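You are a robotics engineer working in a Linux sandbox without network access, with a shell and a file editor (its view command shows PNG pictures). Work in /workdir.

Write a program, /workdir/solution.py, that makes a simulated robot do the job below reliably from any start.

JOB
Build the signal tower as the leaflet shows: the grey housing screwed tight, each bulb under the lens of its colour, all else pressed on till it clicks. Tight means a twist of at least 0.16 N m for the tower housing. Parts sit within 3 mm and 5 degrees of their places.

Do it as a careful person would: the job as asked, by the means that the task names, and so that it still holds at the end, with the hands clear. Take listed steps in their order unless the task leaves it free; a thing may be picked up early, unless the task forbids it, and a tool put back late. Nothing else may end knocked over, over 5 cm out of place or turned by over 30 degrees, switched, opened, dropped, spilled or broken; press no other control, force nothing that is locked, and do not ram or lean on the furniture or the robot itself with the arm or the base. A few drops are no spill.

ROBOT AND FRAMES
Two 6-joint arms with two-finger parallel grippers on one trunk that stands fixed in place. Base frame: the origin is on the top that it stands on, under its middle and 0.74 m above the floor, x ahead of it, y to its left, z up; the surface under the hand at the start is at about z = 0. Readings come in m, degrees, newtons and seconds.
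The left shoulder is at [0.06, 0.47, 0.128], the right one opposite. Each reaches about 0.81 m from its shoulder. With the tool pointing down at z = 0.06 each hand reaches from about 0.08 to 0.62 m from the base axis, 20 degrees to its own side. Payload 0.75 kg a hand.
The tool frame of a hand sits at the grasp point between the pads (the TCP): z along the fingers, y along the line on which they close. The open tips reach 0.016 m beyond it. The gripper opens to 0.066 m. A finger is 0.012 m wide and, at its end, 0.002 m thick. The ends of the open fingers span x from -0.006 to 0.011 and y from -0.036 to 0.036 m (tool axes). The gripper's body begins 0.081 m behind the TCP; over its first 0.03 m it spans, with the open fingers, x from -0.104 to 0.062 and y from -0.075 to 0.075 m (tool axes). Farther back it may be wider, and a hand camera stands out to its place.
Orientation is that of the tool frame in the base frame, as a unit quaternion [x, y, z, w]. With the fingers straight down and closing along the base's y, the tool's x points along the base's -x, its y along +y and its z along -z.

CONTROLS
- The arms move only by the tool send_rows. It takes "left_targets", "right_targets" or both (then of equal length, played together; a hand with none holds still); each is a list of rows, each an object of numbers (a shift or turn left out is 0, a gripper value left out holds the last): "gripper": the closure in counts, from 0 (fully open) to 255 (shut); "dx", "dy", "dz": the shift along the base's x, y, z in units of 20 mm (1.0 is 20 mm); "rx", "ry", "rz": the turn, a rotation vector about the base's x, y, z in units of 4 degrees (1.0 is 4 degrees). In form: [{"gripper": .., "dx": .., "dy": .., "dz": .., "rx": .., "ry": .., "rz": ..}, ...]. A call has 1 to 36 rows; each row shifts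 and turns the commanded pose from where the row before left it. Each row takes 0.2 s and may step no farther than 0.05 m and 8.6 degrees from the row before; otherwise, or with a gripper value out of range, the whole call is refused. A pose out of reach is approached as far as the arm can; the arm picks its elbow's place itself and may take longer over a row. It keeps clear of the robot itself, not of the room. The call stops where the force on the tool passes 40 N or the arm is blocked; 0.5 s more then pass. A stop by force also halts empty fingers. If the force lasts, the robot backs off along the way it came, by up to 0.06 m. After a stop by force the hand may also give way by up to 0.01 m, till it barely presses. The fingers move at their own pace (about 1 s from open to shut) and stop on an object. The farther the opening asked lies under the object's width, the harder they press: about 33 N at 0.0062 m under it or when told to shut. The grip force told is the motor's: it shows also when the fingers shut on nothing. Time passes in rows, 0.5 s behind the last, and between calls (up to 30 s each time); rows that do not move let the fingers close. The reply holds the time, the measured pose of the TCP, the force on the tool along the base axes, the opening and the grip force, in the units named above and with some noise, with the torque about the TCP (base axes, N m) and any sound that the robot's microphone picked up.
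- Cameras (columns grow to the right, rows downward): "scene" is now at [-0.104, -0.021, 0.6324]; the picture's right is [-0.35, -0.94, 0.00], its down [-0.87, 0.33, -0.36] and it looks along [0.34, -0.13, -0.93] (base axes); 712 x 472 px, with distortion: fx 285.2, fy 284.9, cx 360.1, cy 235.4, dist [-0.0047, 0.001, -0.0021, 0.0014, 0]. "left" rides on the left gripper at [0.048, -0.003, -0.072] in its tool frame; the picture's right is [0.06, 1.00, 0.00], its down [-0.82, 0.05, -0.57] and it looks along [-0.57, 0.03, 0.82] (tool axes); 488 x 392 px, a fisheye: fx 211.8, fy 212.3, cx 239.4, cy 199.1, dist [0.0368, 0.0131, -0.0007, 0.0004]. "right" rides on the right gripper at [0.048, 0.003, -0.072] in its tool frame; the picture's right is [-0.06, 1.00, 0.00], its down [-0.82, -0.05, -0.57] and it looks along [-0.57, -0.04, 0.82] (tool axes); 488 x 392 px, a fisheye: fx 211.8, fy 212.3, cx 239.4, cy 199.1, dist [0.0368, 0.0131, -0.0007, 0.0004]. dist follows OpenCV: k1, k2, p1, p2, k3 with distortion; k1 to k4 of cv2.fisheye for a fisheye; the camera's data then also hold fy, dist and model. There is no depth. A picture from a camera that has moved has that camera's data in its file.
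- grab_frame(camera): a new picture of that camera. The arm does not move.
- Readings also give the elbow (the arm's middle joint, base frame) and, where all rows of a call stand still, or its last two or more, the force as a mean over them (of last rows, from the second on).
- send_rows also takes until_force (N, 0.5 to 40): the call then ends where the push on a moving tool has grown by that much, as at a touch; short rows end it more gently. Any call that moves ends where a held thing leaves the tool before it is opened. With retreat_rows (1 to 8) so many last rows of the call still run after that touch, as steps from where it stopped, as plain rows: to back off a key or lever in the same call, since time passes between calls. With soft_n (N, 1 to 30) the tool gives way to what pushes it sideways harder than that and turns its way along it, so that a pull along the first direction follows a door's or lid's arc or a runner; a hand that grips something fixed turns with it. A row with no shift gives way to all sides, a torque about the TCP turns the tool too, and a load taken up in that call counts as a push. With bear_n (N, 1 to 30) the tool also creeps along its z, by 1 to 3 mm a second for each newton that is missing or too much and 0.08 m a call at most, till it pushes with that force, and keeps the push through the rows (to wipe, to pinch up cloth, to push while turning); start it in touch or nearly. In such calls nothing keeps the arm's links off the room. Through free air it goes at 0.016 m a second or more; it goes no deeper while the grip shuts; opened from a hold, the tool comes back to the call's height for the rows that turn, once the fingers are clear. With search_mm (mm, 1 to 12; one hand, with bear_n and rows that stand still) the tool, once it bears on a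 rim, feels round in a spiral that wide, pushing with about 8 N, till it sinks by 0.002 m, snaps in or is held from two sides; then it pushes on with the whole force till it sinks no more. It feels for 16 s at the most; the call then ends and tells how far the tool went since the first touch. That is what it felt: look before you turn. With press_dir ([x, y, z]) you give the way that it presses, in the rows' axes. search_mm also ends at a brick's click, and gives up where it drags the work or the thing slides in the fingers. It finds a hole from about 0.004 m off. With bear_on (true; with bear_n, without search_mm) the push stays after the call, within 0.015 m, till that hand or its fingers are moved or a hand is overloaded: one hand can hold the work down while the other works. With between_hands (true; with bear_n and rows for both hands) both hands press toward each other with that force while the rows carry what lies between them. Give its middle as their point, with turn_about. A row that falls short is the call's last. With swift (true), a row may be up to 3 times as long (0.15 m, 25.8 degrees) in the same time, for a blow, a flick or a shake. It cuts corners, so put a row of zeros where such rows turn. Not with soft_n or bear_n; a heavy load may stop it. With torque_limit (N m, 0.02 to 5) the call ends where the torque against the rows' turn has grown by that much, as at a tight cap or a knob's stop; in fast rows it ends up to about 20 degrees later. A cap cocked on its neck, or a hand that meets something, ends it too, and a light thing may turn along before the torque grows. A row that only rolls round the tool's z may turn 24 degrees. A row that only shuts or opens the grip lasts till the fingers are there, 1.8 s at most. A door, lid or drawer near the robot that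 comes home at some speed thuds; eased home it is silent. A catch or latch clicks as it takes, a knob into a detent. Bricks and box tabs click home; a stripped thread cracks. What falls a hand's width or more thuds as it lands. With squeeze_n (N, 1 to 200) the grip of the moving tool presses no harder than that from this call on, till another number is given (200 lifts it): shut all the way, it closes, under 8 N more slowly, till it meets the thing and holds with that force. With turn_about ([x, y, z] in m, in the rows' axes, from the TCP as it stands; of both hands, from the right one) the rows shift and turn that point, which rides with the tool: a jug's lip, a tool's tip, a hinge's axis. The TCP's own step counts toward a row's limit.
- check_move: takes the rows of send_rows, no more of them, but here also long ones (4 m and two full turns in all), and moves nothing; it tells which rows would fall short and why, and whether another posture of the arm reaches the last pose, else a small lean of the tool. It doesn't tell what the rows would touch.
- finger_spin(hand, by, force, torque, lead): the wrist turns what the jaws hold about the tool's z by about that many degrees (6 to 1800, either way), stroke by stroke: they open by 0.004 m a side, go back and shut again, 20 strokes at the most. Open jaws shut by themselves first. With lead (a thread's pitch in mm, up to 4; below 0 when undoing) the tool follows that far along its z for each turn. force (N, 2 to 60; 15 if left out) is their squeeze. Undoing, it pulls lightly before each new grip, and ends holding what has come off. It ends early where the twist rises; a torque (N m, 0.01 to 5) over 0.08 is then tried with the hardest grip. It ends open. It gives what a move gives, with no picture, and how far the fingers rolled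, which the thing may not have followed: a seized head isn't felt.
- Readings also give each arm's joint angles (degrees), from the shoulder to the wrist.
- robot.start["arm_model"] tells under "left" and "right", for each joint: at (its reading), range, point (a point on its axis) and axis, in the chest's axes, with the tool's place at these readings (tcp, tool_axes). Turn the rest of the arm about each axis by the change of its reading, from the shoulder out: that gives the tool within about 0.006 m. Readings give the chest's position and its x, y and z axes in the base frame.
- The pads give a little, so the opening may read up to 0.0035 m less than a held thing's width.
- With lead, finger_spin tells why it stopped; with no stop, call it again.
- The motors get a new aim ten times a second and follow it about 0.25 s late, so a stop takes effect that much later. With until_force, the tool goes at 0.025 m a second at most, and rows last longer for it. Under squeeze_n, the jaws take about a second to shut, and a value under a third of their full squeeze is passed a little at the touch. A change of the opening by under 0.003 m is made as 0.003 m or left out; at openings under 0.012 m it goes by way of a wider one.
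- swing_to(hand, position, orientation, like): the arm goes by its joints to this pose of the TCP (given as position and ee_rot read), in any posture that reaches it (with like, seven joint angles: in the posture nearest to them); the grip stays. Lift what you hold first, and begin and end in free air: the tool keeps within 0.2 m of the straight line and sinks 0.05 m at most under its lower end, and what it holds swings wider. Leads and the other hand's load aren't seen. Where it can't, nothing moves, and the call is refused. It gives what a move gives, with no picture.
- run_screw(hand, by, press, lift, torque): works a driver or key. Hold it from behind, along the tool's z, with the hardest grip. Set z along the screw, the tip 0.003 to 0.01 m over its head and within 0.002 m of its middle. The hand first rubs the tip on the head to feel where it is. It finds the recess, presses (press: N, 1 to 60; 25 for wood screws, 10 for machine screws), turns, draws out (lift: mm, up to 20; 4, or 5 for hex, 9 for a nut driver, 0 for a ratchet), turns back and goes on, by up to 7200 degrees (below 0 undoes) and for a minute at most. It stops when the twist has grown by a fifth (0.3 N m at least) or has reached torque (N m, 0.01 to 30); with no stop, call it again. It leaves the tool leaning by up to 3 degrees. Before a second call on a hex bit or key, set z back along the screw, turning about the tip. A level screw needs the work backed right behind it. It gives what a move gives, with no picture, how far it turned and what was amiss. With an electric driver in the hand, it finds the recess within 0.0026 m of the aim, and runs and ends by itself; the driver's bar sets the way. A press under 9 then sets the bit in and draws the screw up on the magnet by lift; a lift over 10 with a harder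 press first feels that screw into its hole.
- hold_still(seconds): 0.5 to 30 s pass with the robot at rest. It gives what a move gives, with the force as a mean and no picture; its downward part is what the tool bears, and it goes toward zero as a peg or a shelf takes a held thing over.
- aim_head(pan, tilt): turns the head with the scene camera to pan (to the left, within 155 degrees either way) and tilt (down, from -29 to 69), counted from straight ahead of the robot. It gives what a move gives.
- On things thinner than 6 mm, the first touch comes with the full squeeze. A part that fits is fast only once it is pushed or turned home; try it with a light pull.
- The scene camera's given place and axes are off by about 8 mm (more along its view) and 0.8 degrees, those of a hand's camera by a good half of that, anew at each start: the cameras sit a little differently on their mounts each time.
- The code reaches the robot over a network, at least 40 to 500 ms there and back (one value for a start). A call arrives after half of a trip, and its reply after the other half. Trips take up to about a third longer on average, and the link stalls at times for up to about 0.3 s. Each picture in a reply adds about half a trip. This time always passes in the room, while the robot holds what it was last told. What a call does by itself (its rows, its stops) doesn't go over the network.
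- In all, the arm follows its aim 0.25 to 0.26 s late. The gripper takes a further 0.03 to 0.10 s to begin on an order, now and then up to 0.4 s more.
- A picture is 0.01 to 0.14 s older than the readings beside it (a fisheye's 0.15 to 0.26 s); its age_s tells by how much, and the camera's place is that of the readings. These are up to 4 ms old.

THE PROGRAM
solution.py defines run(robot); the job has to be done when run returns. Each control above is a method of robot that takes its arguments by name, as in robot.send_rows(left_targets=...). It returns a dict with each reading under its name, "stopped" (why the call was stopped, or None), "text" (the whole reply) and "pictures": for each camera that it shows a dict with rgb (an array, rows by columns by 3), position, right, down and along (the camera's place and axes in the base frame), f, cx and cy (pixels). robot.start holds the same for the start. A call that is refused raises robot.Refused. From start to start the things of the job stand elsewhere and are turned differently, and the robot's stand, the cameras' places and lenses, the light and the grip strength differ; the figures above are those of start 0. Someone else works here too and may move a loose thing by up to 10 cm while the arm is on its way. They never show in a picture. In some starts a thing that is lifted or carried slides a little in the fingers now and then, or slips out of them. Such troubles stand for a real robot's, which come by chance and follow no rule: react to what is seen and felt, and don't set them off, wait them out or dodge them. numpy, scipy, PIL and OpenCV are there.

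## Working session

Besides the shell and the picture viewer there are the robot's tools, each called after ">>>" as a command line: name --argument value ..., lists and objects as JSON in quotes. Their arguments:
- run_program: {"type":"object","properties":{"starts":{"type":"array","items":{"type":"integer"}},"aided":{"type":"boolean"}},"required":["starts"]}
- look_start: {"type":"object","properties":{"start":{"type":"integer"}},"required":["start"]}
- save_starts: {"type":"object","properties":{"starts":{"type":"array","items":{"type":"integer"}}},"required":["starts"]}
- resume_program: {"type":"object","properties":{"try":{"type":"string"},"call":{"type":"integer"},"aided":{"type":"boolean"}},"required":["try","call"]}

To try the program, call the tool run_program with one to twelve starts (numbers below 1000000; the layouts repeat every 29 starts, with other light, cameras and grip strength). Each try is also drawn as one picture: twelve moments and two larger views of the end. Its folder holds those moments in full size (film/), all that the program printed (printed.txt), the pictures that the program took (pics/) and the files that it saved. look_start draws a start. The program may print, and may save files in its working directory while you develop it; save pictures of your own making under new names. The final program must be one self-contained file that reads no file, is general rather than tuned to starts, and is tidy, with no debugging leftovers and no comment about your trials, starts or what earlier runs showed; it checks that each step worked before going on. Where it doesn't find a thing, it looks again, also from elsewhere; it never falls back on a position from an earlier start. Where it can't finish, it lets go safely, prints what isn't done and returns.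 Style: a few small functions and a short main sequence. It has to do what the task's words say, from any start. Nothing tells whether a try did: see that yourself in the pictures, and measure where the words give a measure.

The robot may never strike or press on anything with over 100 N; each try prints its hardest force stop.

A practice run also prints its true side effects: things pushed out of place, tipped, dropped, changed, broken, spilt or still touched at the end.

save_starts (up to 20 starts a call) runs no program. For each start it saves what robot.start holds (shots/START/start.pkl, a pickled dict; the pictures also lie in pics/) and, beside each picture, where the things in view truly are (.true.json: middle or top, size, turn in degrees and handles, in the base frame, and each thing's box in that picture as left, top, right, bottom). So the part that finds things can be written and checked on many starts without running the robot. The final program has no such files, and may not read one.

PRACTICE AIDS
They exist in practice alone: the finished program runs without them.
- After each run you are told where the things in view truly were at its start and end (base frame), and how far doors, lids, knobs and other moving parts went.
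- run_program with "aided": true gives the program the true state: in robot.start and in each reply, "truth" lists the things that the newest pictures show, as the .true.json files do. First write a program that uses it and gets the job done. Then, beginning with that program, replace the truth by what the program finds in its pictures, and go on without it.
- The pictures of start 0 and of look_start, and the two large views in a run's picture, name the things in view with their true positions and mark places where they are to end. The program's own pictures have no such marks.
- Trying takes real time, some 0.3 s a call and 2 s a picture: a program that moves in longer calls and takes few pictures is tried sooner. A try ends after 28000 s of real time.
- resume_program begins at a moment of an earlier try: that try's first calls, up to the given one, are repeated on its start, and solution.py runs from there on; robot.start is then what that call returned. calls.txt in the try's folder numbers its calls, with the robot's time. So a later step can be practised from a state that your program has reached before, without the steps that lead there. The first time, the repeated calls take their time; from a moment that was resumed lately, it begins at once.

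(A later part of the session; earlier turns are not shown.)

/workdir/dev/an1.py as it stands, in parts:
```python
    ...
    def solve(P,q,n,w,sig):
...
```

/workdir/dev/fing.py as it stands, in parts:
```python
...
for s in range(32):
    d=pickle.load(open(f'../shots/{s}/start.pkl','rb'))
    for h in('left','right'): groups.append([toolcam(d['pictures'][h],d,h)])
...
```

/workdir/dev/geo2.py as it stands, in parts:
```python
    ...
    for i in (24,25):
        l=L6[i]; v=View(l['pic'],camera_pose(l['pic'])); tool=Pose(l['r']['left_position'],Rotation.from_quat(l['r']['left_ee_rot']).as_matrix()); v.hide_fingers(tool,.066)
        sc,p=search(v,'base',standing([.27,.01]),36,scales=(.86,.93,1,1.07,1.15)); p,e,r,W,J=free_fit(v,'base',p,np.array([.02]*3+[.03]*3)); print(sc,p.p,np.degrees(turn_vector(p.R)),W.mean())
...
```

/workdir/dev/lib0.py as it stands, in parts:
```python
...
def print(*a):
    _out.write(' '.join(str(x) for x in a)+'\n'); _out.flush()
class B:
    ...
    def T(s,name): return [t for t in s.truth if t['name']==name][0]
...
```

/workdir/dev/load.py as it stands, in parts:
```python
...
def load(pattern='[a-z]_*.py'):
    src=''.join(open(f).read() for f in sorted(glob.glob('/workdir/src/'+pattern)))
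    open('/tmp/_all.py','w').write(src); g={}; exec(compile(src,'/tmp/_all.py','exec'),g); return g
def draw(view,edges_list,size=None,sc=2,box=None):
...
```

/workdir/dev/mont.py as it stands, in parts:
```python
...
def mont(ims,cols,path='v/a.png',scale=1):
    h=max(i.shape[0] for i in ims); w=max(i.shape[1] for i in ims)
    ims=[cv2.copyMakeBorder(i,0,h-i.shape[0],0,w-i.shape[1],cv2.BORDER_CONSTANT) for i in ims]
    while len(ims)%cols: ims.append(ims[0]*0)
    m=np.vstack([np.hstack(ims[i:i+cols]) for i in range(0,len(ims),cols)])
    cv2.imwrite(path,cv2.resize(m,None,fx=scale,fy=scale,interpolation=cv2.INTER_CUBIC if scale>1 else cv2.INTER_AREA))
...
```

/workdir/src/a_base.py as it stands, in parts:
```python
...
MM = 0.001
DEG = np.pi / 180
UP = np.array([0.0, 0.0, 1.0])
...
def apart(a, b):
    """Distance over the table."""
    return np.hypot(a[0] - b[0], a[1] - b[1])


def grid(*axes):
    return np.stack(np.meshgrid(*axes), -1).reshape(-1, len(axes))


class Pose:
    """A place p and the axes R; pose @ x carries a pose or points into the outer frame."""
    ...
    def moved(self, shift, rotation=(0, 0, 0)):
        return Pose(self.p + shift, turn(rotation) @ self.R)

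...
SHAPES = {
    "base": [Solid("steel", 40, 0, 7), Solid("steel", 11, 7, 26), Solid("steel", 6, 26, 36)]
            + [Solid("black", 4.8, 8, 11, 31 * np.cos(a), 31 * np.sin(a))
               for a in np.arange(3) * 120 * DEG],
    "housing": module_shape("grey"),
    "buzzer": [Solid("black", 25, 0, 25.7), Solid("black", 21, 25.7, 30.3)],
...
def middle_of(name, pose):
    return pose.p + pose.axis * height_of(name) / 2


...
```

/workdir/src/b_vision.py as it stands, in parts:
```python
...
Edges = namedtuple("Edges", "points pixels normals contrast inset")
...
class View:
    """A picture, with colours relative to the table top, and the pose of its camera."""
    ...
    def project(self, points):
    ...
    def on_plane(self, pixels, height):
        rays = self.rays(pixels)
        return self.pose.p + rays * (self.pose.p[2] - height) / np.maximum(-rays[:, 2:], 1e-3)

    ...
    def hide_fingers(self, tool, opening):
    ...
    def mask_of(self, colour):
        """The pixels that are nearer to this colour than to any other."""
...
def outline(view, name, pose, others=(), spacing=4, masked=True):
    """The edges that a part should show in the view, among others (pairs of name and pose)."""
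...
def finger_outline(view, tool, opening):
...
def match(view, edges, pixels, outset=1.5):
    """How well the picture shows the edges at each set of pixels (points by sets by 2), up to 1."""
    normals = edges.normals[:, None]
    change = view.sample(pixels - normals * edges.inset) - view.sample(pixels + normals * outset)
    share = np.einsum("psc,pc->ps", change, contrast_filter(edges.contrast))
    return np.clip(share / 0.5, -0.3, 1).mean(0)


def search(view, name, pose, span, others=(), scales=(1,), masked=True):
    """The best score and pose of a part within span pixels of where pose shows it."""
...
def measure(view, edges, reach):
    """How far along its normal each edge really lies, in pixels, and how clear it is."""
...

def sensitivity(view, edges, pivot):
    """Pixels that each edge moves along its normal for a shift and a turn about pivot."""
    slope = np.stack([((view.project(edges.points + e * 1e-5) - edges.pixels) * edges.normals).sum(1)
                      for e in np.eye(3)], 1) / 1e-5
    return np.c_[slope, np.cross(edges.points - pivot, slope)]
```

View /workdir/v/a.png

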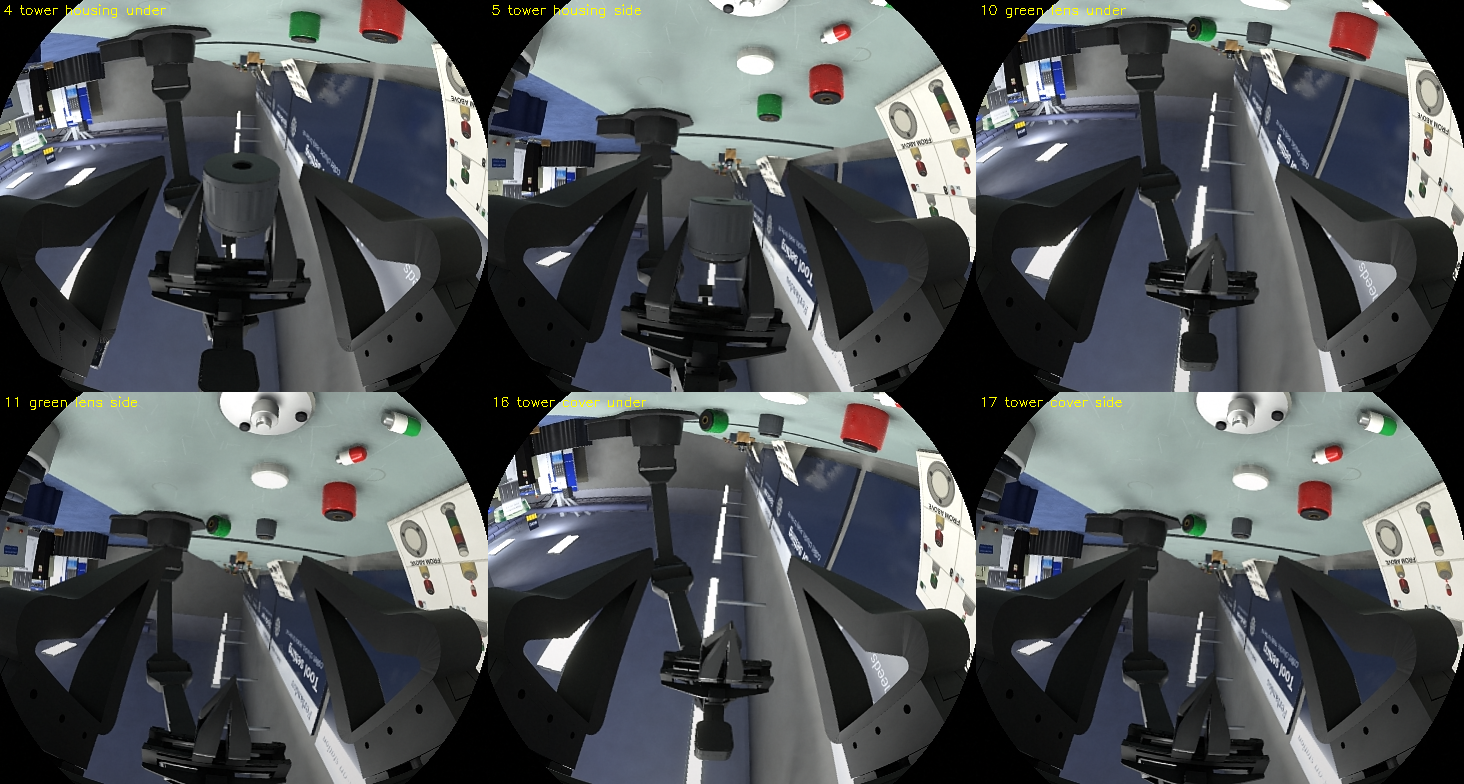

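View /workdir/runs/013_start1/film.png

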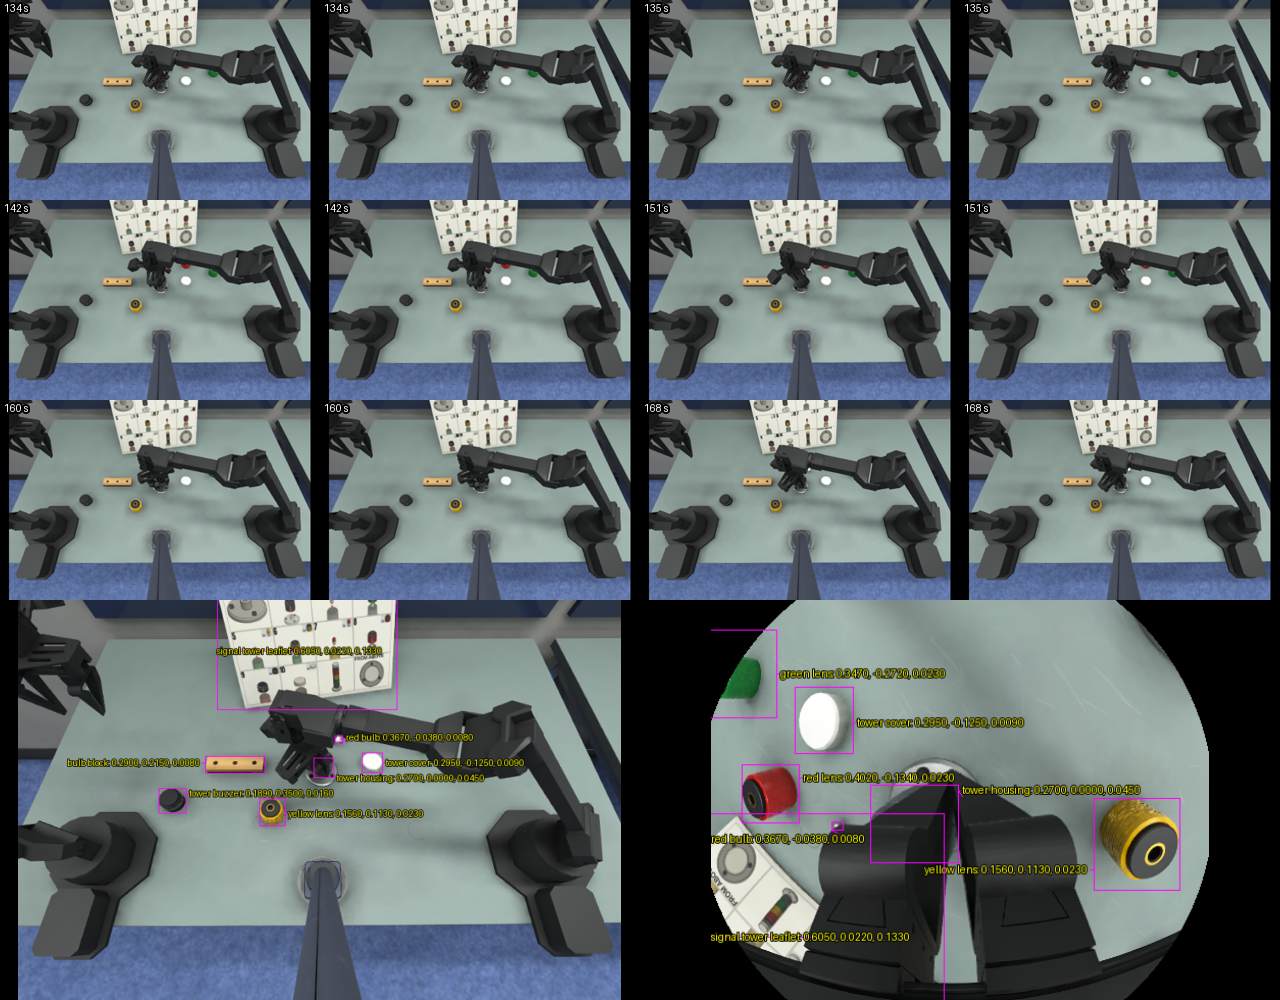

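```bash
cd /workdir; sed -i 's/Solid("steel", 11, 7, 26), Solid("steel", 6, 26, 36)/Solid("steel", 11, 7, 22), Solid("steel", 6, 22, 30)/' src/a_base.py
cat > src/c_kinematics.py <<'E'


# ---------------------------------------------------------------- the arms' build

SHOULDERS = {"left": np.array([0.06, 0.47, 0.128]), "right": np.array([0.06, -0.47, 0.128])}
JOINT_AXES = np.eye(3)[[2, 1, 1, 0, 1, 0]]
LINKS = np.array([[0, 0, 0], [60, 0, 300], [200, 0, 0], [100, 0, 0], [105, 0, 0], [95, 0, 0]]) * MM
TOOL_AXES = np.array([[0, 0, 1.0], [0, 1, 0], [-1, 0, 0]])
JOINT_LIMITS = np.array([[-120, -70, 24, -135, 18, -167], [120, 66, 150, 135, 119, 167]]) * DEG
OPEN = 0.066

# Balls (x, y, z, radius; tool axes) that fill one finger, with y from its pad, and half the hand.
FINGER_BALLS = np.array([[3, 1, 11, 4], [2, 3, 0, 7], [0, 7, -14, 11], [0, 11, -31, 15],
                         [0, 16, -52, 21], [18, 20, -70, 17], [-18, 20, -70, 17]]) * MM
HAND_BALLS = np.array([[0, 52, -92, 23], [0, 20, -100, 30], [48, 0, -78, 16], [40, 0, -100, 22],
                       [-50, 0, -105, 22], [-83, 6, -103, 22], [0, 12, -135, 33],
                       [0, 0, -170, 36], [0, 0, -205, 42]]) * MM


def turns(vectors):
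    flat = Rotation.from_rotvec(np.reshape(vectors, (-1, 3))).as_matrix()
    return flat.reshape(np.shape(vectors) + (3,))


def chain(hand, angles):
    """The tool's pose and each joint's axis and place, for one set of angles or for many."""
    steps = turns((angles - [0, 0, np.pi / 2, 0, 0, 0])[..., None] * JOINT_AXES)
    R, p = np.eye(3), SHOULDERS[hand] + 0 * angles[..., :3]
    axes, places = [], []
    for joint in range(6):
        R = R @ steps[..., joint, :, :]
        axes.append(R @ JOINT_AXES[joint])
        places.append(p)
        p = p + R @ LINKS[joint]
    return Pose(p, R @ TOOL_AXES), np.stack(axes, -2), np.stack(places, -2)


def angles_for(hand, tool):
    """The joint angles for one tool pose or for many; out of reach, the arm is stretched."""
    x, y, z = np.moveaxis(tool.p - 0.2 * tool.R[..., 2] - SHOULDERS[hand], -1, 0)
    upper, fore, crank = np.hypot(0.06, 0.3), 0.3, np.arctan2(0.06, 0.3)
    bend = np.arccos(np.clip((x * x + y * y + z * z - upper ** 2 - fore ** 2) / (2 * upper * fore), -1, 1))
    waist = np.arctan2(y, x)
    lean = np.arctan2(np.hypot(x, y), z) - np.arctan2(fore * np.sin(bend), upper + fore * np.cos(bend))
    forearm = turns(waist[..., None] * UP) @ turns((lean + bend - np.pi / 2)[..., None] * [0, 1, 0])
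    M = np.swapaxes(forearm, -1, -2) @ tool.R @ TOOL_AXES.T
    return np.stack([waist, lean - crank, bend + crank, np.arctan2(M[..., 1, 0], -M[..., 2, 0]),
                     np.arccos(np.clip(M[..., 0, 0], -1, 1)),
                     np.arctan2(M[..., 0, 1], M[..., 0, 2])], -1)


def joint_room(angles):
    return np.minimum(angles - JOINT_LIMITS[0], JOINT_LIMITS[1] - angles).min(-1)


def joint_lag(hand, angles):
    """How far each joint rests short of its aim for its weight, and by friction either way."""
    reach = apart(chain(hand, angles)[2][4], SHOULDERS[hand])
    return (np.array([0, 0.1 - 3.0 * reach, -0.35, 0, 0, 0]) * DEG,
            np.array([0.2, 0.3 + 2.05 * reach, 0.43, 0.25, 0.35, 0.3]) * DEG)


def tool_reading(reply, hand):
    return Pose(reply[hand + "_position"], Rotation.from_quat(reply[hand + "_ee_rot"]).as_matrix())


def arm_balls(hand, angles, opening=OPEN, load=()):
    """Centres (postures by balls by 3) and radii of balls that fill the arm and its load."""
    half = np.vstack([FINGER_BALLS + [0, opening / 2, 0, 0], HAND_BALLS])
    balls = np.vstack([half, half[half[:, 1] > 0] * [1, -1, 1, 1], *load])
    tool, _, places = chain(hand, np.atleast_2d(angles))
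    centres = tool.p[:, None] + balls[:, :3] @ np.swapaxes(tool.R, -1, -2)
    shares = np.linspace(0, 0.8, 5)[:, None]
    links = [places[:, [a]] + shares * (places[:, [b]] - places[:, [a]]) for a, b in ((2, 4), (2, 1))]
    return np.concatenate([centres, *links], 1), np.r_[balls[:, 3], np.full(10, 0.048)]


def gap_to(posts, centres, radii):
    """The least gap between balls and posts (x, y, radius, low, high), for each posture."""
    x, y, z = np.moveaxis(centres[..., None].astype(np.float32), -2, 0)
    px, py, radius, low, high = posts.T.astype(np.float32)
    side = np.sqrt((x - px) ** 2 + (y - py) ** 2) - radius
    above = np.maximum(z - high, low - z)
    gap = np.sqrt(np.maximum(side, 0) ** 2 + np.maximum(above, 0) ** 2)
    return (gap.min(-1) - radii).min(-1)
E
cat > src/d_map.py <<'E'


# ---------------------------------------------------------------- where everything is

def twists(pivot, R):
    """Turns a shift and a turn about pivot, given in the axes R, into those about the origin."""
    return np.block([[R, np.cross(pivot, R.T).T], [np.zeros((3, 3)), R]])


def flat_spread(shift, rotation=0.0):
    return [shift, shift, 0, 0, 0, rotation]


class Map:
    """One Kalman filter for the joints' errors, the cameras' mounts and the parts' poses.

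    Each has a slot of six numbers. A held part's pose is kept in the frame of its tool."""

    JOINT_SPREAD = np.array([1.2, 1.2, 1.2, 3, 3, 3]) * DEG
    DRIFT_SPREAD = np.array([0.15, 0.2, 0.2, 0.35, 0.35, 0.35]) * DEG

    def __init__(self, start):
        names = [*SHAPES, "scene", *SHOULDERS, *(h + k for h in SHOULDERS for k in (" joints", " drift"))]
        self.slots = {name: slice(6 * k, 6 * k + 6) for k, name in enumerate(names)}
        self.state, self.cover = np.zeros(6 * len(names)), np.zeros((6 * len(names),) * 2)
        self.rest, self.holder, self.angles, self.looked_at = {}, {}, {}, {}
        self.reset("scene", [0.008, 0.008, 0.012] + [DEG] * 3, Pose())
        for hand in SHOULDERS:
            tool = tool_reading(start, hand)
            self.angles[hand] = self.looked_at[hand] = angles_for(hand, tool)
            self.reset(hand, [0.005] * 3 + [0.005] * 3, tool.inv @ camera_pose(start["pictures"][hand]))
            self.reset(hand + " joints", self.JOINT_SPREAD)
            self.reset(hand + " drift", self.DRIFT_SPREAD)

    def reset(self, name, spread, pose=None):
        slot = self.slots[name]
        self.state[slot] = self.cover[slot] = self.cover[:, slot] = 0
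        self.rest[name] = pose
        self.loosen(name, spread)

    def loosen(self, name, spread):
        self.cover[self.slots[name], self.slots[name]] += np.diag(np.square(spread))

    def put(self, name, pose, spread, holder=None):
        self.reset(name, spread, pose)
        self.holder[name] = holder

    def put_on_base(self, name, height, spread):
        """The part shares the base's place, and what is unsure about it."""
        self.put(name, Pose([*self.pose("base").p[:2], height]), np.zeros(6))
        own, base = (np.arange(2) + self.slots[n].start for n in (name, "base"))
        self.cover[own] = self.cover[base]
        self.cover[:, own] = self.cover[:, base]
        self.loosen(name, spread)

    def forget(self, name):
        self.holder.pop(name, None)

    def local(self, name):
        return self.rest[name].moved(*self.state[self.slots[name]].reshape(2, 3))

    def joint_error(self, hand):
        return self.state[self.slots[hand + " joints"]] + self.state[self.slots[hand + " drift"]]

    def true_angles(self, hand):
        return self.angles[hand] + self.joint_error(hand)

    def tool(self, hand):
        return chain(hand, self.true_angles(hand))[0]

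    def pose(self, name):
        return self.tool(self.holder[name]) @ self.local(name) if self.holder[name] else self.local(name)

    def parts(self, *but):
        return [(name, self.pose(name)) for name in self.holder if name not in but]

    def view(self, camera, picture, opening=OPEN):
        if camera == "scene":
            self.head = camera_pose(picture)
            return View(picture, self.camera_pose(camera))
        self.angles[camera] = angles_for(camera, camera_pose(picture) @ self.rest[camera].inv)
        self.let_drift(camera)
        view = View(picture, self.camera_pose(camera))
        view.hide_fingers(self.tool(camera), opening)
        return view

    def carrier(self, camera):
        return self.head if camera == "scene" else self.tool(camera)

    def camera_pose(self, camera):
        return self.carrier(camera) @ self.local(camera)

    def let_drift(self, hand):
        """What a picture told about the joints holds the less, the farther they have moved."""
        kept = np.exp(-0.05 - np.linalg.norm(self.angles[hand] - self.looked_at[hand]))
        slot = self.slots[hand + " drift"]
        self.state[slot] *= kept
        self.cover[slot] *= kept
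        self.cover[:, slot] *= kept
        self.loosen(hand + " drift", self.DRIFT_SPREAD * np.sqrt(1 - kept ** 2))
        self.looked_at[hand] = self.angles[hand]

    def slopes(self, camera, view, name, edges):
        """Pixels that the edges of a part, or of the fingers, move for each number of the state."""
        moves = sensitivity(view, edges)
        slopes = np.zeros((len(moves), len(self.state)))
        axes = self.carrier(camera).R
        slopes[:, self.slots[camera]] = -moves @ twists(view.pose.p, axes)
        rides = name == "fingers" or self.holder[name]
        if name != "fingers":
            slopes[:, self.slots[name]] = moves @ twists(self.pose(name).p, axes if rides else np.eye(3))
        if camera != "scene" and not rides:
            _, axes, places = chain(camera, self.true_angles(camera))
            for kind in (" joints", " drift"):
                slopes[:, self.slots[camera + kind]] = -moves @ np.c_[np.cross(places, axes), axes].T
        return slopes

    def correct(self, state, cover, slopes, offsets, weights):
        """Joins an earlier state with offsets measured from the present one."""
        weighted = slopes.T * weights
        self.cover = np.linalg.solve(np.eye(len(state)) + cover @ weighted @ slopes, cover)
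        self.cover = (self.cover + self.cover.T) / 2
        self.state = state + self.cover @ weighted @ (offsets + slopes @ (self.state - state))

    def lock_on(self, camera, view, name):
        """Looks for a part as far as it may be off, and moves the state to what is found."""
        pose, others = self.pose(name), self.parts(name)
        middle = np.tile(middle_of(name, pose), (2, 1))
        pixels = view.project(middle)
        slopes = self.slopes(camera, view, name, Edges(middle, pixels, np.eye(2), None, None))
        span = min(60, 3 * np.sqrt(np.diag(slopes @ self.cover @ slopes.T).max()) + 2)
        score, pose = search(view, name, pose, span, others, (0.93, 1, 1.07) if span > 15 else (1,))
        if span > 8 and score > 0.3:
            score, pose = search(view, name, pose, 4, others, (0.96, 1, 1.04))
        if score < 0.5:
            return False
        offsets = view.project(middle_of(name, pose)) - pixels[0]
        self.correct(self.state, self.cover, slopes, offsets, np.full(2, 0.5))
        view.pose = self.camera_pose(camera)
        return True

    def edges_of(self, camera, view, name):
        if name == "fingers":
            return finger_outline(view, self.tool(camera), OPEN)
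        return outline(view, name, self.pose(name), self.parts(name), 4 if view.fisheye else 2)[0]

    def fit(self, camera, view, names, state, cover):
        """Fits the edges of the named things; gives how well each then matches."""
        for reach in (4, 3, 2, 2):
            slopes, offsets, weights, scores = [], [], [], {}
            for name in names:
                edges = self.edges_of(camera, view, name)
                if len(edges.points) < 5:
                    scores[name] = 0
                    continue
                offset, clear = measure(view, edges, reach)
                slopes.append(self.slopes(camera, view, name, edges))
                offsets.append(offset)
                weights.append(clear / (1 + (3 * offset / reach) ** 2) * 100 / max(15, len(offset)))
                scores[name] = match(view, edges, edges.pixels[:, None])[0]
            if slopes:
                self.correct(state, cover, np.vstack(slopes), np.hstack(offsets), np.hstack(weights))
                view.pose = self.camera_pose(camera)
        return scores

    def observe(self, camera, view, fingers=False):
        """Learns from a picture; gives the names of the things that it shows where expected."""
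        def rank(name):
            return "lens" not in name, np.linalg.norm(self.pose(name).p - view.pose.p)

        state, cover = self.state.copy(), self.cover.copy()
        names = [name for name in sorted(self.holder, key=rank)
                 if self.holder[name] in (None, camera) and (camera == "scene" or rank(name)[1] < 0.42)]
        names = [name for name in names if self.lock_on(camera, view, name)] + ["fingers"] * fingers
        while names:
            scores = self.fit(camera, view, names, state, cover)
            if min(scores.values()) >= 0.5:
                return scores
            names.remove(min(scores, key=scores.get))
        self.state, self.cover = state, cover
        view.pose = self.camera_pose(camera)
        return {}

    def find_mount(self, hand, picture):
        """Finds where the camera really sits, from the open fingers in its picture."""
        state, cover = self.state.copy(), self.cover.copy()
        view, tool = View(picture, self.camera_pose(hand)), self.tool(hand)
        edges = finger_outline(view, tool, OPEN)
        shifts = grid(*[np.arange(-16, 16.1, 1.6) * MM] * 3)
        scores = match(view, edges, view.project(edges.points[:, None] - shifts @ tool.R.T), 2.5)
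        self.state[self.slots[hand]][:3] += shifts[scores.argmax()]
        view.pose = self.camera_pose(hand)
        return self.fit(hand, view, ["fingers"], state, cover)["fingers"]
E
python3 - <<'E'
import re
s=open('/workdir/src/b_vision.py').read()
s=s.replace('''def sensitivity(view, edges, pivot):
    """Pixels that each edge moves along its normal for a shift and a turn about pivot."""''','''def sensitivity(view, edges):
    """Pixels that each edge moves along its normal for a shift and a turn about the origin."""''').replace("np.cross(edges.points - pivot, slope)","np.cross(edges.points, slope)")
open('/workdir/src/b_vision.py','w').write(s)
E
cat > dev/t_mount.py <<'E'
import sys; sys.path.insert(0,'dev'); from load import *; from mont import mont
import numpy as np,time
g=load(); globals().update(g); ims=[]
for s in range(32):
    st=pickle.load(open(f'shots/{s}/start.pkl','rb')); m=Map(st)
    for h in SHOULDERS:
        t=time.time(); sc=m.find_mount(h,st['pictures'][h]); sl=m.slots[h]
        print(s,h,round(sc,2),np.round(m.state[sl]*1000,1),np.round(np.sqrt(np.diag(m.cover)[sl])*1000,1),round(time.time()-t,2), np.round(m.angles[h]/DEG))
        if s<3:
            v=m.view(h,st['pictures'][h]); ims.append(draw(v,[m.edges_of(h,v,'fingers')],sc=1))
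mont(ims,3)
E
python3 dev/t_mount.py | head -70; head -c 600 shots/1/pics/000_scene.true.json
```

```text
0 left 1.0 [ 5.1  0.8 -6.1  0.6 -1.5 -1.7] [0.3 0.5 0.3 3.6 3.5 2.9] 0.15 [ 0. -4. 99.  0. 85.  0.]
0 right 0.97 [ 0.6  4.4 -2.  -0.3 -3.9 -0.7] [0.2 0.4 0.3 3.7 3.6 2.6] 0.09 [ 36. -14.  85.  -0. 109.  36.]
1 left 0.98 [-0.3  1.9 -4.5 -2.4 -0.4 -1.1] [0.2 0.4 0.3 3.6 3.4 2.6] 0.07 [-63.  37.  37.   0. 108. -63.]
1 right 0.96 [  8.7   1.8 -10.4  -3.   -0.1   4.2] [0.3 0.5 0.4 3.7 3.6 3. ] 0.07 [  9. -13. 100.   0.  93.   9.]
2 left 0.98 [-3.4 -0.6  2.8  0.9  2.8 -4.4] [0.2 0.4 0.3 3.6 3.2 2.4] 0.08 [-39.  -1.  84.   0.  97. -39.]
2 right 0.99 [-2.8 -0.8 -1.9  0.2 -2.3 -1.8] [0.2 0.4 0.3 3.6 3.3 2.4] 0.08 [ 60.  18.  57.   0. 105.  60.]
3 left 0.92 [-1.7 -2.7 -3.5 -5.4 -0.2  7.4] [0.2 0.4 0.3 3.6 3.6 2.6] 0.07 [-54.  30.  49.  -0. 102. -54.]
3 right 1.0 [ 0.5  1.9  0.9 -3.2 -0.3  1.3] [0.2 0.4 0.3 3.6 3.3 2.6] 0.07 [39.  2. 80. -0. 99. 39.]
4 left 0.99 [-2.6  2.5  4.8  0.6 -0.4 -3.1] [0.2 0.4 0.3 3.5 3.2 2.6] 0.07 [-50.   5.  70.   0. 105. -50.]
4 right 1.0 [ 6.4  0.1 -6.1 -0.8  4.5 -0.3] [0.3 0.5 0.3 3.6 3.6 2.9] 0.07 [ 55.  33.  43.  -0. 105.  55.]
5 left 0.99 [-6.2  1.4  1.1  1.4 -1.8  0. ] [0.2 0.4 0.3 3.6 3.2 2.3] 0.07 [-52.  20.  59.  -0. 102. -52.]
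5 right 1.0 [ 1.2 -1.4 -1.3  1.5  2.7 -1.1] [0.2 0.4 0.3 3.6 3.3 2.6] 0.07 [41.  8. 81. -0. 91. 41.]
6 left 0.96 [ 0.9  0.6 -0.3 -5.5 -0.6  4.2] [0.2 0.4 0.3 3.7 3.4 2.7] 0.07 [-50.   9.  71.   0. 100. -50.]
6 right 0.95 [-1.1  1.1 -7.5  2.9 -3.7 -6.2] [0.3 0.4 0.3 3.7 3.6 2.6] 0.08 [51. 11. 78. -0. 92. 51.]
7 left 0.95 [ 2.1 -7.  -2.3 -3.3  0.5  6.1] [0.2 0.4 0.3 3.6 3.6 2.8] 0.08 [-56.  44.  23.   0. 114. -56.]
7 right 0.98 [-1.5 -2.   2.9  0.8  1.   0.6] [0.2 0.4 0.3 3.5 3.3 2.5] 0.09 [38. -4. 86.  0. 99. 38.]
8 left 0.94 [-10.1   1.2   6.8  -2.1   4.    3.1] [0.2 0.4 0.2 3.7 3.1 2.2] 0.08 [-53.  25.  57.  -0.  99. -53.]
8 right 0.87 [-6.5  5.9  2.5 -3.  -4.1  0.6] [0.2 0.4 0.3 3.8 3.5 2.3] 0.08 [ 0. -4. 98. -0. 87.  0.]
9 left 1.0 [ 3.7  0.4 -7.1 -0.9  0.7 -0.9] [0.3 0.5 0.3 3.6 3.5 2.7] 0.08 [-56.  38.  34.   0. 108. -55.]
9 right 1.0 [-2.1 -0.9 -0.6 -2.9  2.4  4.5] [0.2 0.4 0.3 3.6 3.3 2.4] 0.08 [39.  0. 91. -0. 89. 39.]
10 left 0.94 [-4.6  7.6 13.4  1.1  1.7  1.9] [0.2 0.4 0.2 3.4 3.  2.4] 0.08 [-52.  20.  58.  -0. 103. -52.]
10 right 0.91 [ 5.1 -0.5 -2.9  2.3 -2.4 -0.7] [0.3 0.5 0.4 3.7 3.6 2.9] 0.07 [60. 11. 78.  0. 92. 60.]
11 left 1.0 [ 0.1  0.1 -5.3 -1.6 -0.8  0.3] [0.2 0.4 0.3 3.6 3.4 2.6] 0.07 [-40.   3.  88.   0.  90. -39.]
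11 right 1.0 [  5.8  -4.4 -11.7   0.7  -4.9   1.6] [0.3 0.5 0.4 3.7 3.6 2.7] 0.08 [ 54.  27.  54.   0. 100.  54.]
12 left 0.99 [-6.2  2.8 -1.8 -0.9 -0.8 -0.5] [0.2 0.4 0.3 3.6 3.3 2.2] 0.06 [-42.  12.  75.   0.  93. -42.]
12 right 1.0 [-1.2 -3.2  5.8  2.1 -1.   1.1] [0.2 0.4 0.3 3.5 3.3 2.6] 0.07 [51. 12. 76. -0. 93. 51.]
13 left 1.0 [ 0.2  2.8  1.6 -2.6 -2.3  1.5] [0.2 0.4 0.3 3.6 3.3 2.7] 0.07 [-42.  13.  74.   0.  93. -42.]
13 right 0.99 [ 3.7  1.6 -2.1  1.7  1.2 -0.1] [0.2 0.4 0.3 3.6 3.5 2.8] 0.07 [ 61.  23.  49.   0. 109.  61.]
14 left 1.0 [-4.2 -3.3  4.1 -1.8 -2.7  1.3] [0.2 0.4 0.3 3.5 3.2 2.4] 0.1 [-52.  20.  58.   0. 102. -52.]
14 right 1.0 [-3.2 -0.4  4.3 -0.1 -2.8 -4.6] [0.2 0.4 0.3 3.5 3.2 2.4] 0.07 [51. 13. 75. -0. 93. 51.]
15 left 0.99 [-4.3 -0.1  1.2 -0.6  2.6 -1.1] [0.2 0.4 0.3 3.5 3.2 2.3] 0.07 [-41.  10.  79.  -0.  92. -41.]
15 right 0.98 [-0.5  3.3 -1.  -0.  -4.2  0.6] [0.2 0.4 0.3 3.6 3.4 2.6] 0.07 [42. 11. 77. -0. 92. 41.]
16 left 0.92 [ 3.4  1.5 -7.7  2.1  2.3 -4. ] [0.3 0.5 0.4 3.8 3.6 2.8] 0.07 [-63.  33.  43.  -0. 105. -63.]
16 right 0.96 [ 0.6  2.7  0.2 -0.   3.4 -0.6] [0.2 0.4 0.3 3.6 3.5 2.7] 0.07 [39.  1. 82.  0. 98. 39.]
17 left 0.98 [-1.7  2.  -1.4 -5.8 -5.5  6.5] [0.2 0.4 0.3 3.6 3.3 2.4] 0.07 [-53.  22.  61.   0.  98. -53.]
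17 right 1.0 [ 0.4 -4.3  0.8  1.4  3.9  1.1] [0.2 0.4 0.3 3.6 3.3 2.6] 0.08 [50.  7. 77.  0. 97. 50.]
18 left 0.99 [-10.1   3.3   7.9   1.6   0.4  -3.3] [0.2 0.3 0.2 3.4 3.  2.1] 0.07 [-41.   7.  82.   0.  91. -41.]
18 right 1.0 [ 3.1  3.1  0.5 -4.3  2.7  5.3] [0.2 0.4 0.3 3.6 3.4 2.8] 0.07 [ 56.  40.  31.  -0. 110.  56.]
19 left 0.97 [-2.  -2.4 -8.2  1.8  1.7 -0.3] [0.3 0.4 0.3 3.7 3.5 2.4] 0.07 [-52.  17.  68.  -0.  95. -52.]
19 right 0.93 [-1.6 -0.1  2.6  1.8 -1.4 -0.4] [0.2 0.4 0.3 3.7 3.3 2.5] 0.07 [51. 10. 78.  0. 92. 51.]
20 left 1.0 [  4.2  -0.4 -10.2   1.5  -1.4  -5.2] [0.3 0.5 0.3 3.7 3.5 2.7] 0.06 [-64.  50.  11.  -0. 119. -64.]
20 right 0.98 [ -1.5  -1.9 -13.8  -0.1   3.6   3.2] [0.3 0.5 0.3 3.8 3.7 2.6] 0.07 [ 5. -6. 91. -0. 95.  5.]
21 left 0.93 [  5.6  -4.6 -10.1  -3.8  -3.4   1.8] [0.3 0.5 0.4 3.9 3.7 2.9] 0.07 [-0. -4. 89.  0. 96. -0.]
21 right 0.95 [ 0.8  5.  -4.9  1.5 -1.1 -2.1] [0.2 0.4 0.3 3.7 3.4 2.6] 0.07 [ 0. -8. 92. -0. 96. -0.]
22 left 1.0 [ 4.7 -2.1 -4.1 -0.5 -0.3  0.4] [0.2 0.5 0.3 3.7 3.5 2.8] 0.07 [-49.   3.  76.   0. 102. -49.]
22 right 1.0 [-3.8  3.4  1.  -5.3  3.8  3. ] [0.2 0.4 0.3 3.6 3.2 2.3] 0.07 [ 61.  22.  51.   0. 108.  61.]
23 left 0.93 [ 1.1  2.9  4.9 -0.3 -6.5 -2.9] [0.2 0.4 0.3 3.5 3.4 2.8] 0.06 [-50.   5.  81.   0.  95. -50.]
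23 right 0.92 [ 7.2 -3.3 -6.8 -1.7  3.5  4.5] [0.3 0.5 0.4 3.7 3.6 3. ] 0.07 [ 61.  20.  57.  -0. 103.  61.]
24 left 0.96 [-10.2  -0.7  10.3  -0.7   4.1   2.2] [0.2 0.3 0.2 3.6 3.  2.1] 0.07 [-42.  12.  76.   0.  93. -42.]
24 right 1.0 [ 1.2 -0.4 -0.7  0.4 -2.4 -0.1] [0.2 0.4 0.3 3.6 3.4 2.6] 0.06 [ 52.  21.  58.  -0. 102.  52.]
25 left 0.98 [-7.8  2.3  5.1 -4.8 -4.1  0. ] [0.2 0.4 0.2 3.6 3.2 2.2] 0.06 [-37.  -7.  83.  -0. 105. -37.]
25 right 1.0 [-2.4 -1.7  5.6  3.3  2.2 -6.3] [0.2 0.4 0.3 3.5 3.2 2.5] 0.06 [ 55.  36.  39.  -0. 107.  55.]
26 left 0.88 [ 0.   5.3 -2.6  1.9 -3.5 -7.5] [0.3 0.5 0.3 3.9 3.5 2.7] 0.14 [-0. -4. 86.  0. 98. -0.]
26 right 0.93 [-7.  -0.8  5.3  1.2  3.4  2.2] [0.2 0.4 0.3 3.6 3.2 2.3] 0.07 [ 30. -18. 100.  -0.  98.  30.]
27 left 0.97 [-2.1 -1.8 -0.8 -0.5  2.7 -3.8] [0.2 0.4 0.3 3.7 3.4 2.5] 0.08 [-51.  13.  74.   0.  93. -51.]
27 right 1.0 [ 1.9  1.2 -6.7 -2.1  2.6  2.1] [0.3 0.5 0.3 3.7 3.5 2.6] 0.08 [ 50.   4.  76.  -0. 101.  50.]
28 left 0.95 [-0.5 -3.4  0.5  2.2 -0.1 -4.4] [0.2 0.4 0.3 3.6 3.3 2.5] 0.07 [-50.   5.  78.   0.  98. -50.]
28 right 1.0 [-4.8  3.  -0.7 -2.3  0.4  7. ] [0.2 0.4 0.3 3.6 3.3 2.3] 0.08 [53. 25. 57. -0. 99. 53.]
29 left 0.98 [-1.   1.6  2.2 -1.6  2.5 -0.1] [0.2 0.4 0.3 3.6 3.3 2.5] 0.07 [ 0. -4. 86.  0. 98.  0.]
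29 right 0.98 [ 0.2  1.5  3.7 -5.4 -2.6  3.7] [0.2 0.4 0.3 3.6 3.3 2.6] 0.07 [ 23. -24. 105.  -0. 100.  23.]
30 left 1.0 [-0.7 -0.9 -0.6 -3.  -2.8 -1.8] [0.2 0.4 0.3 3.6 3.3 2.5] 0.06 [-63.  35.  40.   0. 106. -63.]
30 right 0.96 [ 4.8  4.7 -2.3  4.1  0.8 -5.8] [0.3 0.5 0.3 3.6 3.5 2.9] 0.06 [ 37.  -7.  76.   0. 112.  36.]
31 left 0.99 [-3.2  2.5  4.4 -3.8  0.6 -1.2] [0.2 0.4 0.3 3.6 3.2 2.5] 0.06 [-41.   9.  80.  -0.  92. -41.]
31 right 0.98 [-5.5 -2.1  2.5  4.  -0.5 -6. ] [0.2 0.4 0.3 3.6 3.2 2.3] 0.06 [ 61.  20.  53.  -0. 108.  60.]
{"time_s": 0.0, "things": [{"name": "tower housing", "centre": [0.307, -0.358, 0.023], "size": [0.05, 0.05, 0.045], "yaw": 57.0, "tilt": 0, "foot_top_z": [0.0, 0.045], "box": [500, 196, 531, 225]}, {"name": "green bulb", "centre": [0.379, 0.028, 0.008], "size": [0.016, 0.016, 0.034], "yaw": -168.0, "tilt": 90, "foot_top_z": [0.0, 0.016], "box": [331, 187, 340, 201]}, {"name": "green lens", "centre": [0.347, -0.272, 0.023], "size": [0.05, 0.05, 0.045], "yaw": -76.0, "tilt": 0, "foot_top_z": [0.0, 0.045], "box": [458, 182, 486, 211]}, {"name": "yellow bulb", "centre": [0.403, 0.08, 0.008], "size
```

View /workdir/v/a.png

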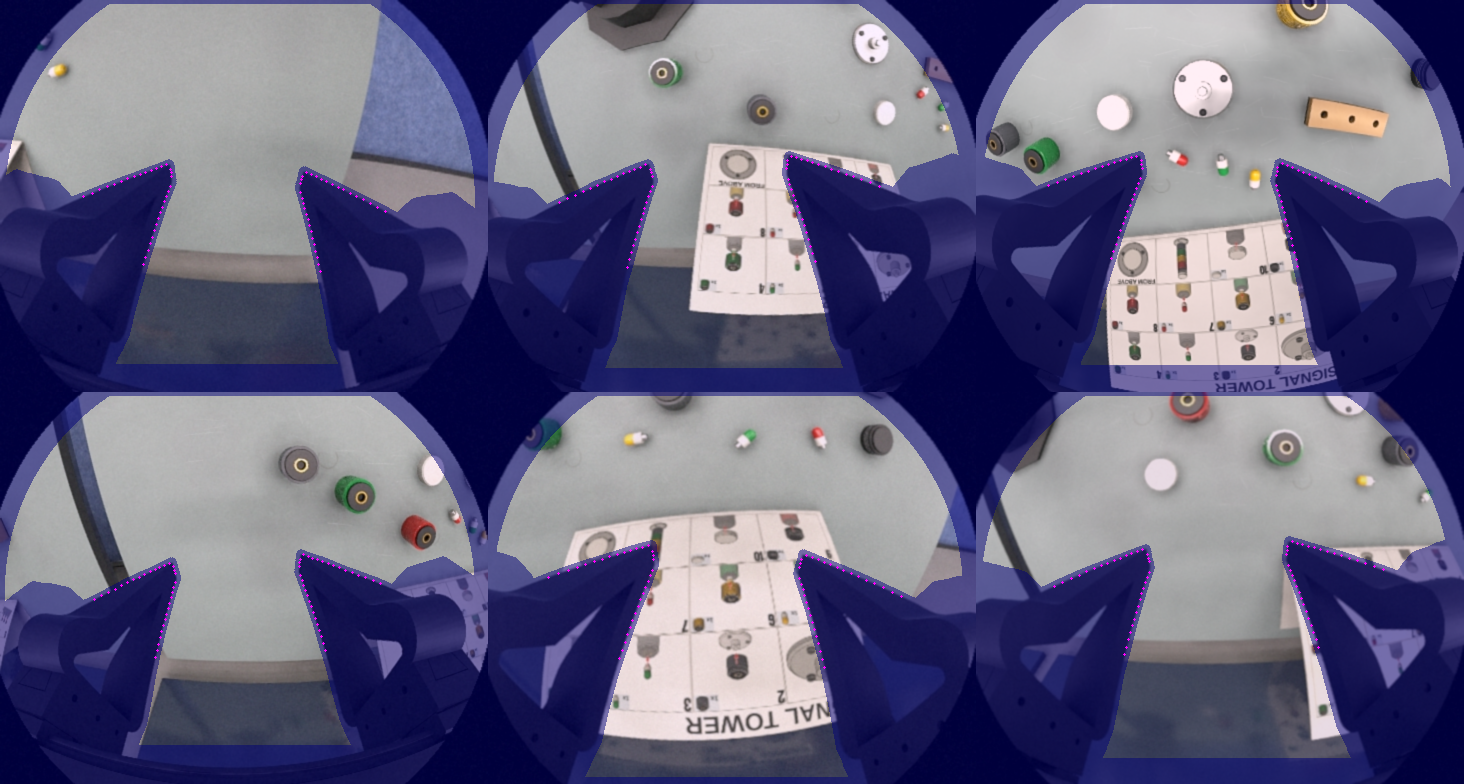

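```bash
cd /workdir; cat > dev/t_leaf.py <<'E'
import sys; sys.path.insert(0,'dev'); from load import *; from mont import mont
import numpy as np,time
g=load(); globals().update(g)
st=pickle.load(open('shots/0/start.pkl','rb')); m=Map(st); v=m.view('right',st['pictures']['right'])
print(v.on_plane(np.array([[220,143.],[404,167]]),0), v.on_plane(np.array([[202,311.]]),0.265))
T=[t for t in json.load(open('shots/0/pics/000_scene.true.json'))['things'] if 'leaf' in t['name']][0]; print(T)
ims=[]
for s in (1,8,13,20):
    st=pickle.load(open(f'shots/{s}/start.pkl','rb')); m=Map(st); v=m.view('scene',st['pictures']['scene'])
    im=np.zeros(v.image.shape,'uint8')
    for c,rgb in COLOURS.items(): im[v.mask_of(c)>0]=np.clip(np.array(rgb[::-1])*170,0,255)
    ims+= [st['pictures']['scene']['rgb'][:,:,::-1].copy(),im]
mont(ims,2,scale=0.9)
E
python3 dev/t_leaf.py
```

```text
[[ 3.71108720e-01 -3.59543143e-01  5.55111512e-17]
 [ 4.33876443e-01  8.66491506e-02  0.00000000e+00]] [[ 0.51925724 -0.38210867  0.265     ]]
{'name': 'signal tower leaflet', 'centre': [0.491, -0.172, 0.133], 'size': [0.42, 0.193, 0.265], 'yaw': -98.0, 'tilt': 0, 'foot_top_z': [0.0, 0.265], 'box': [217, -10, 424, 150]}
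```

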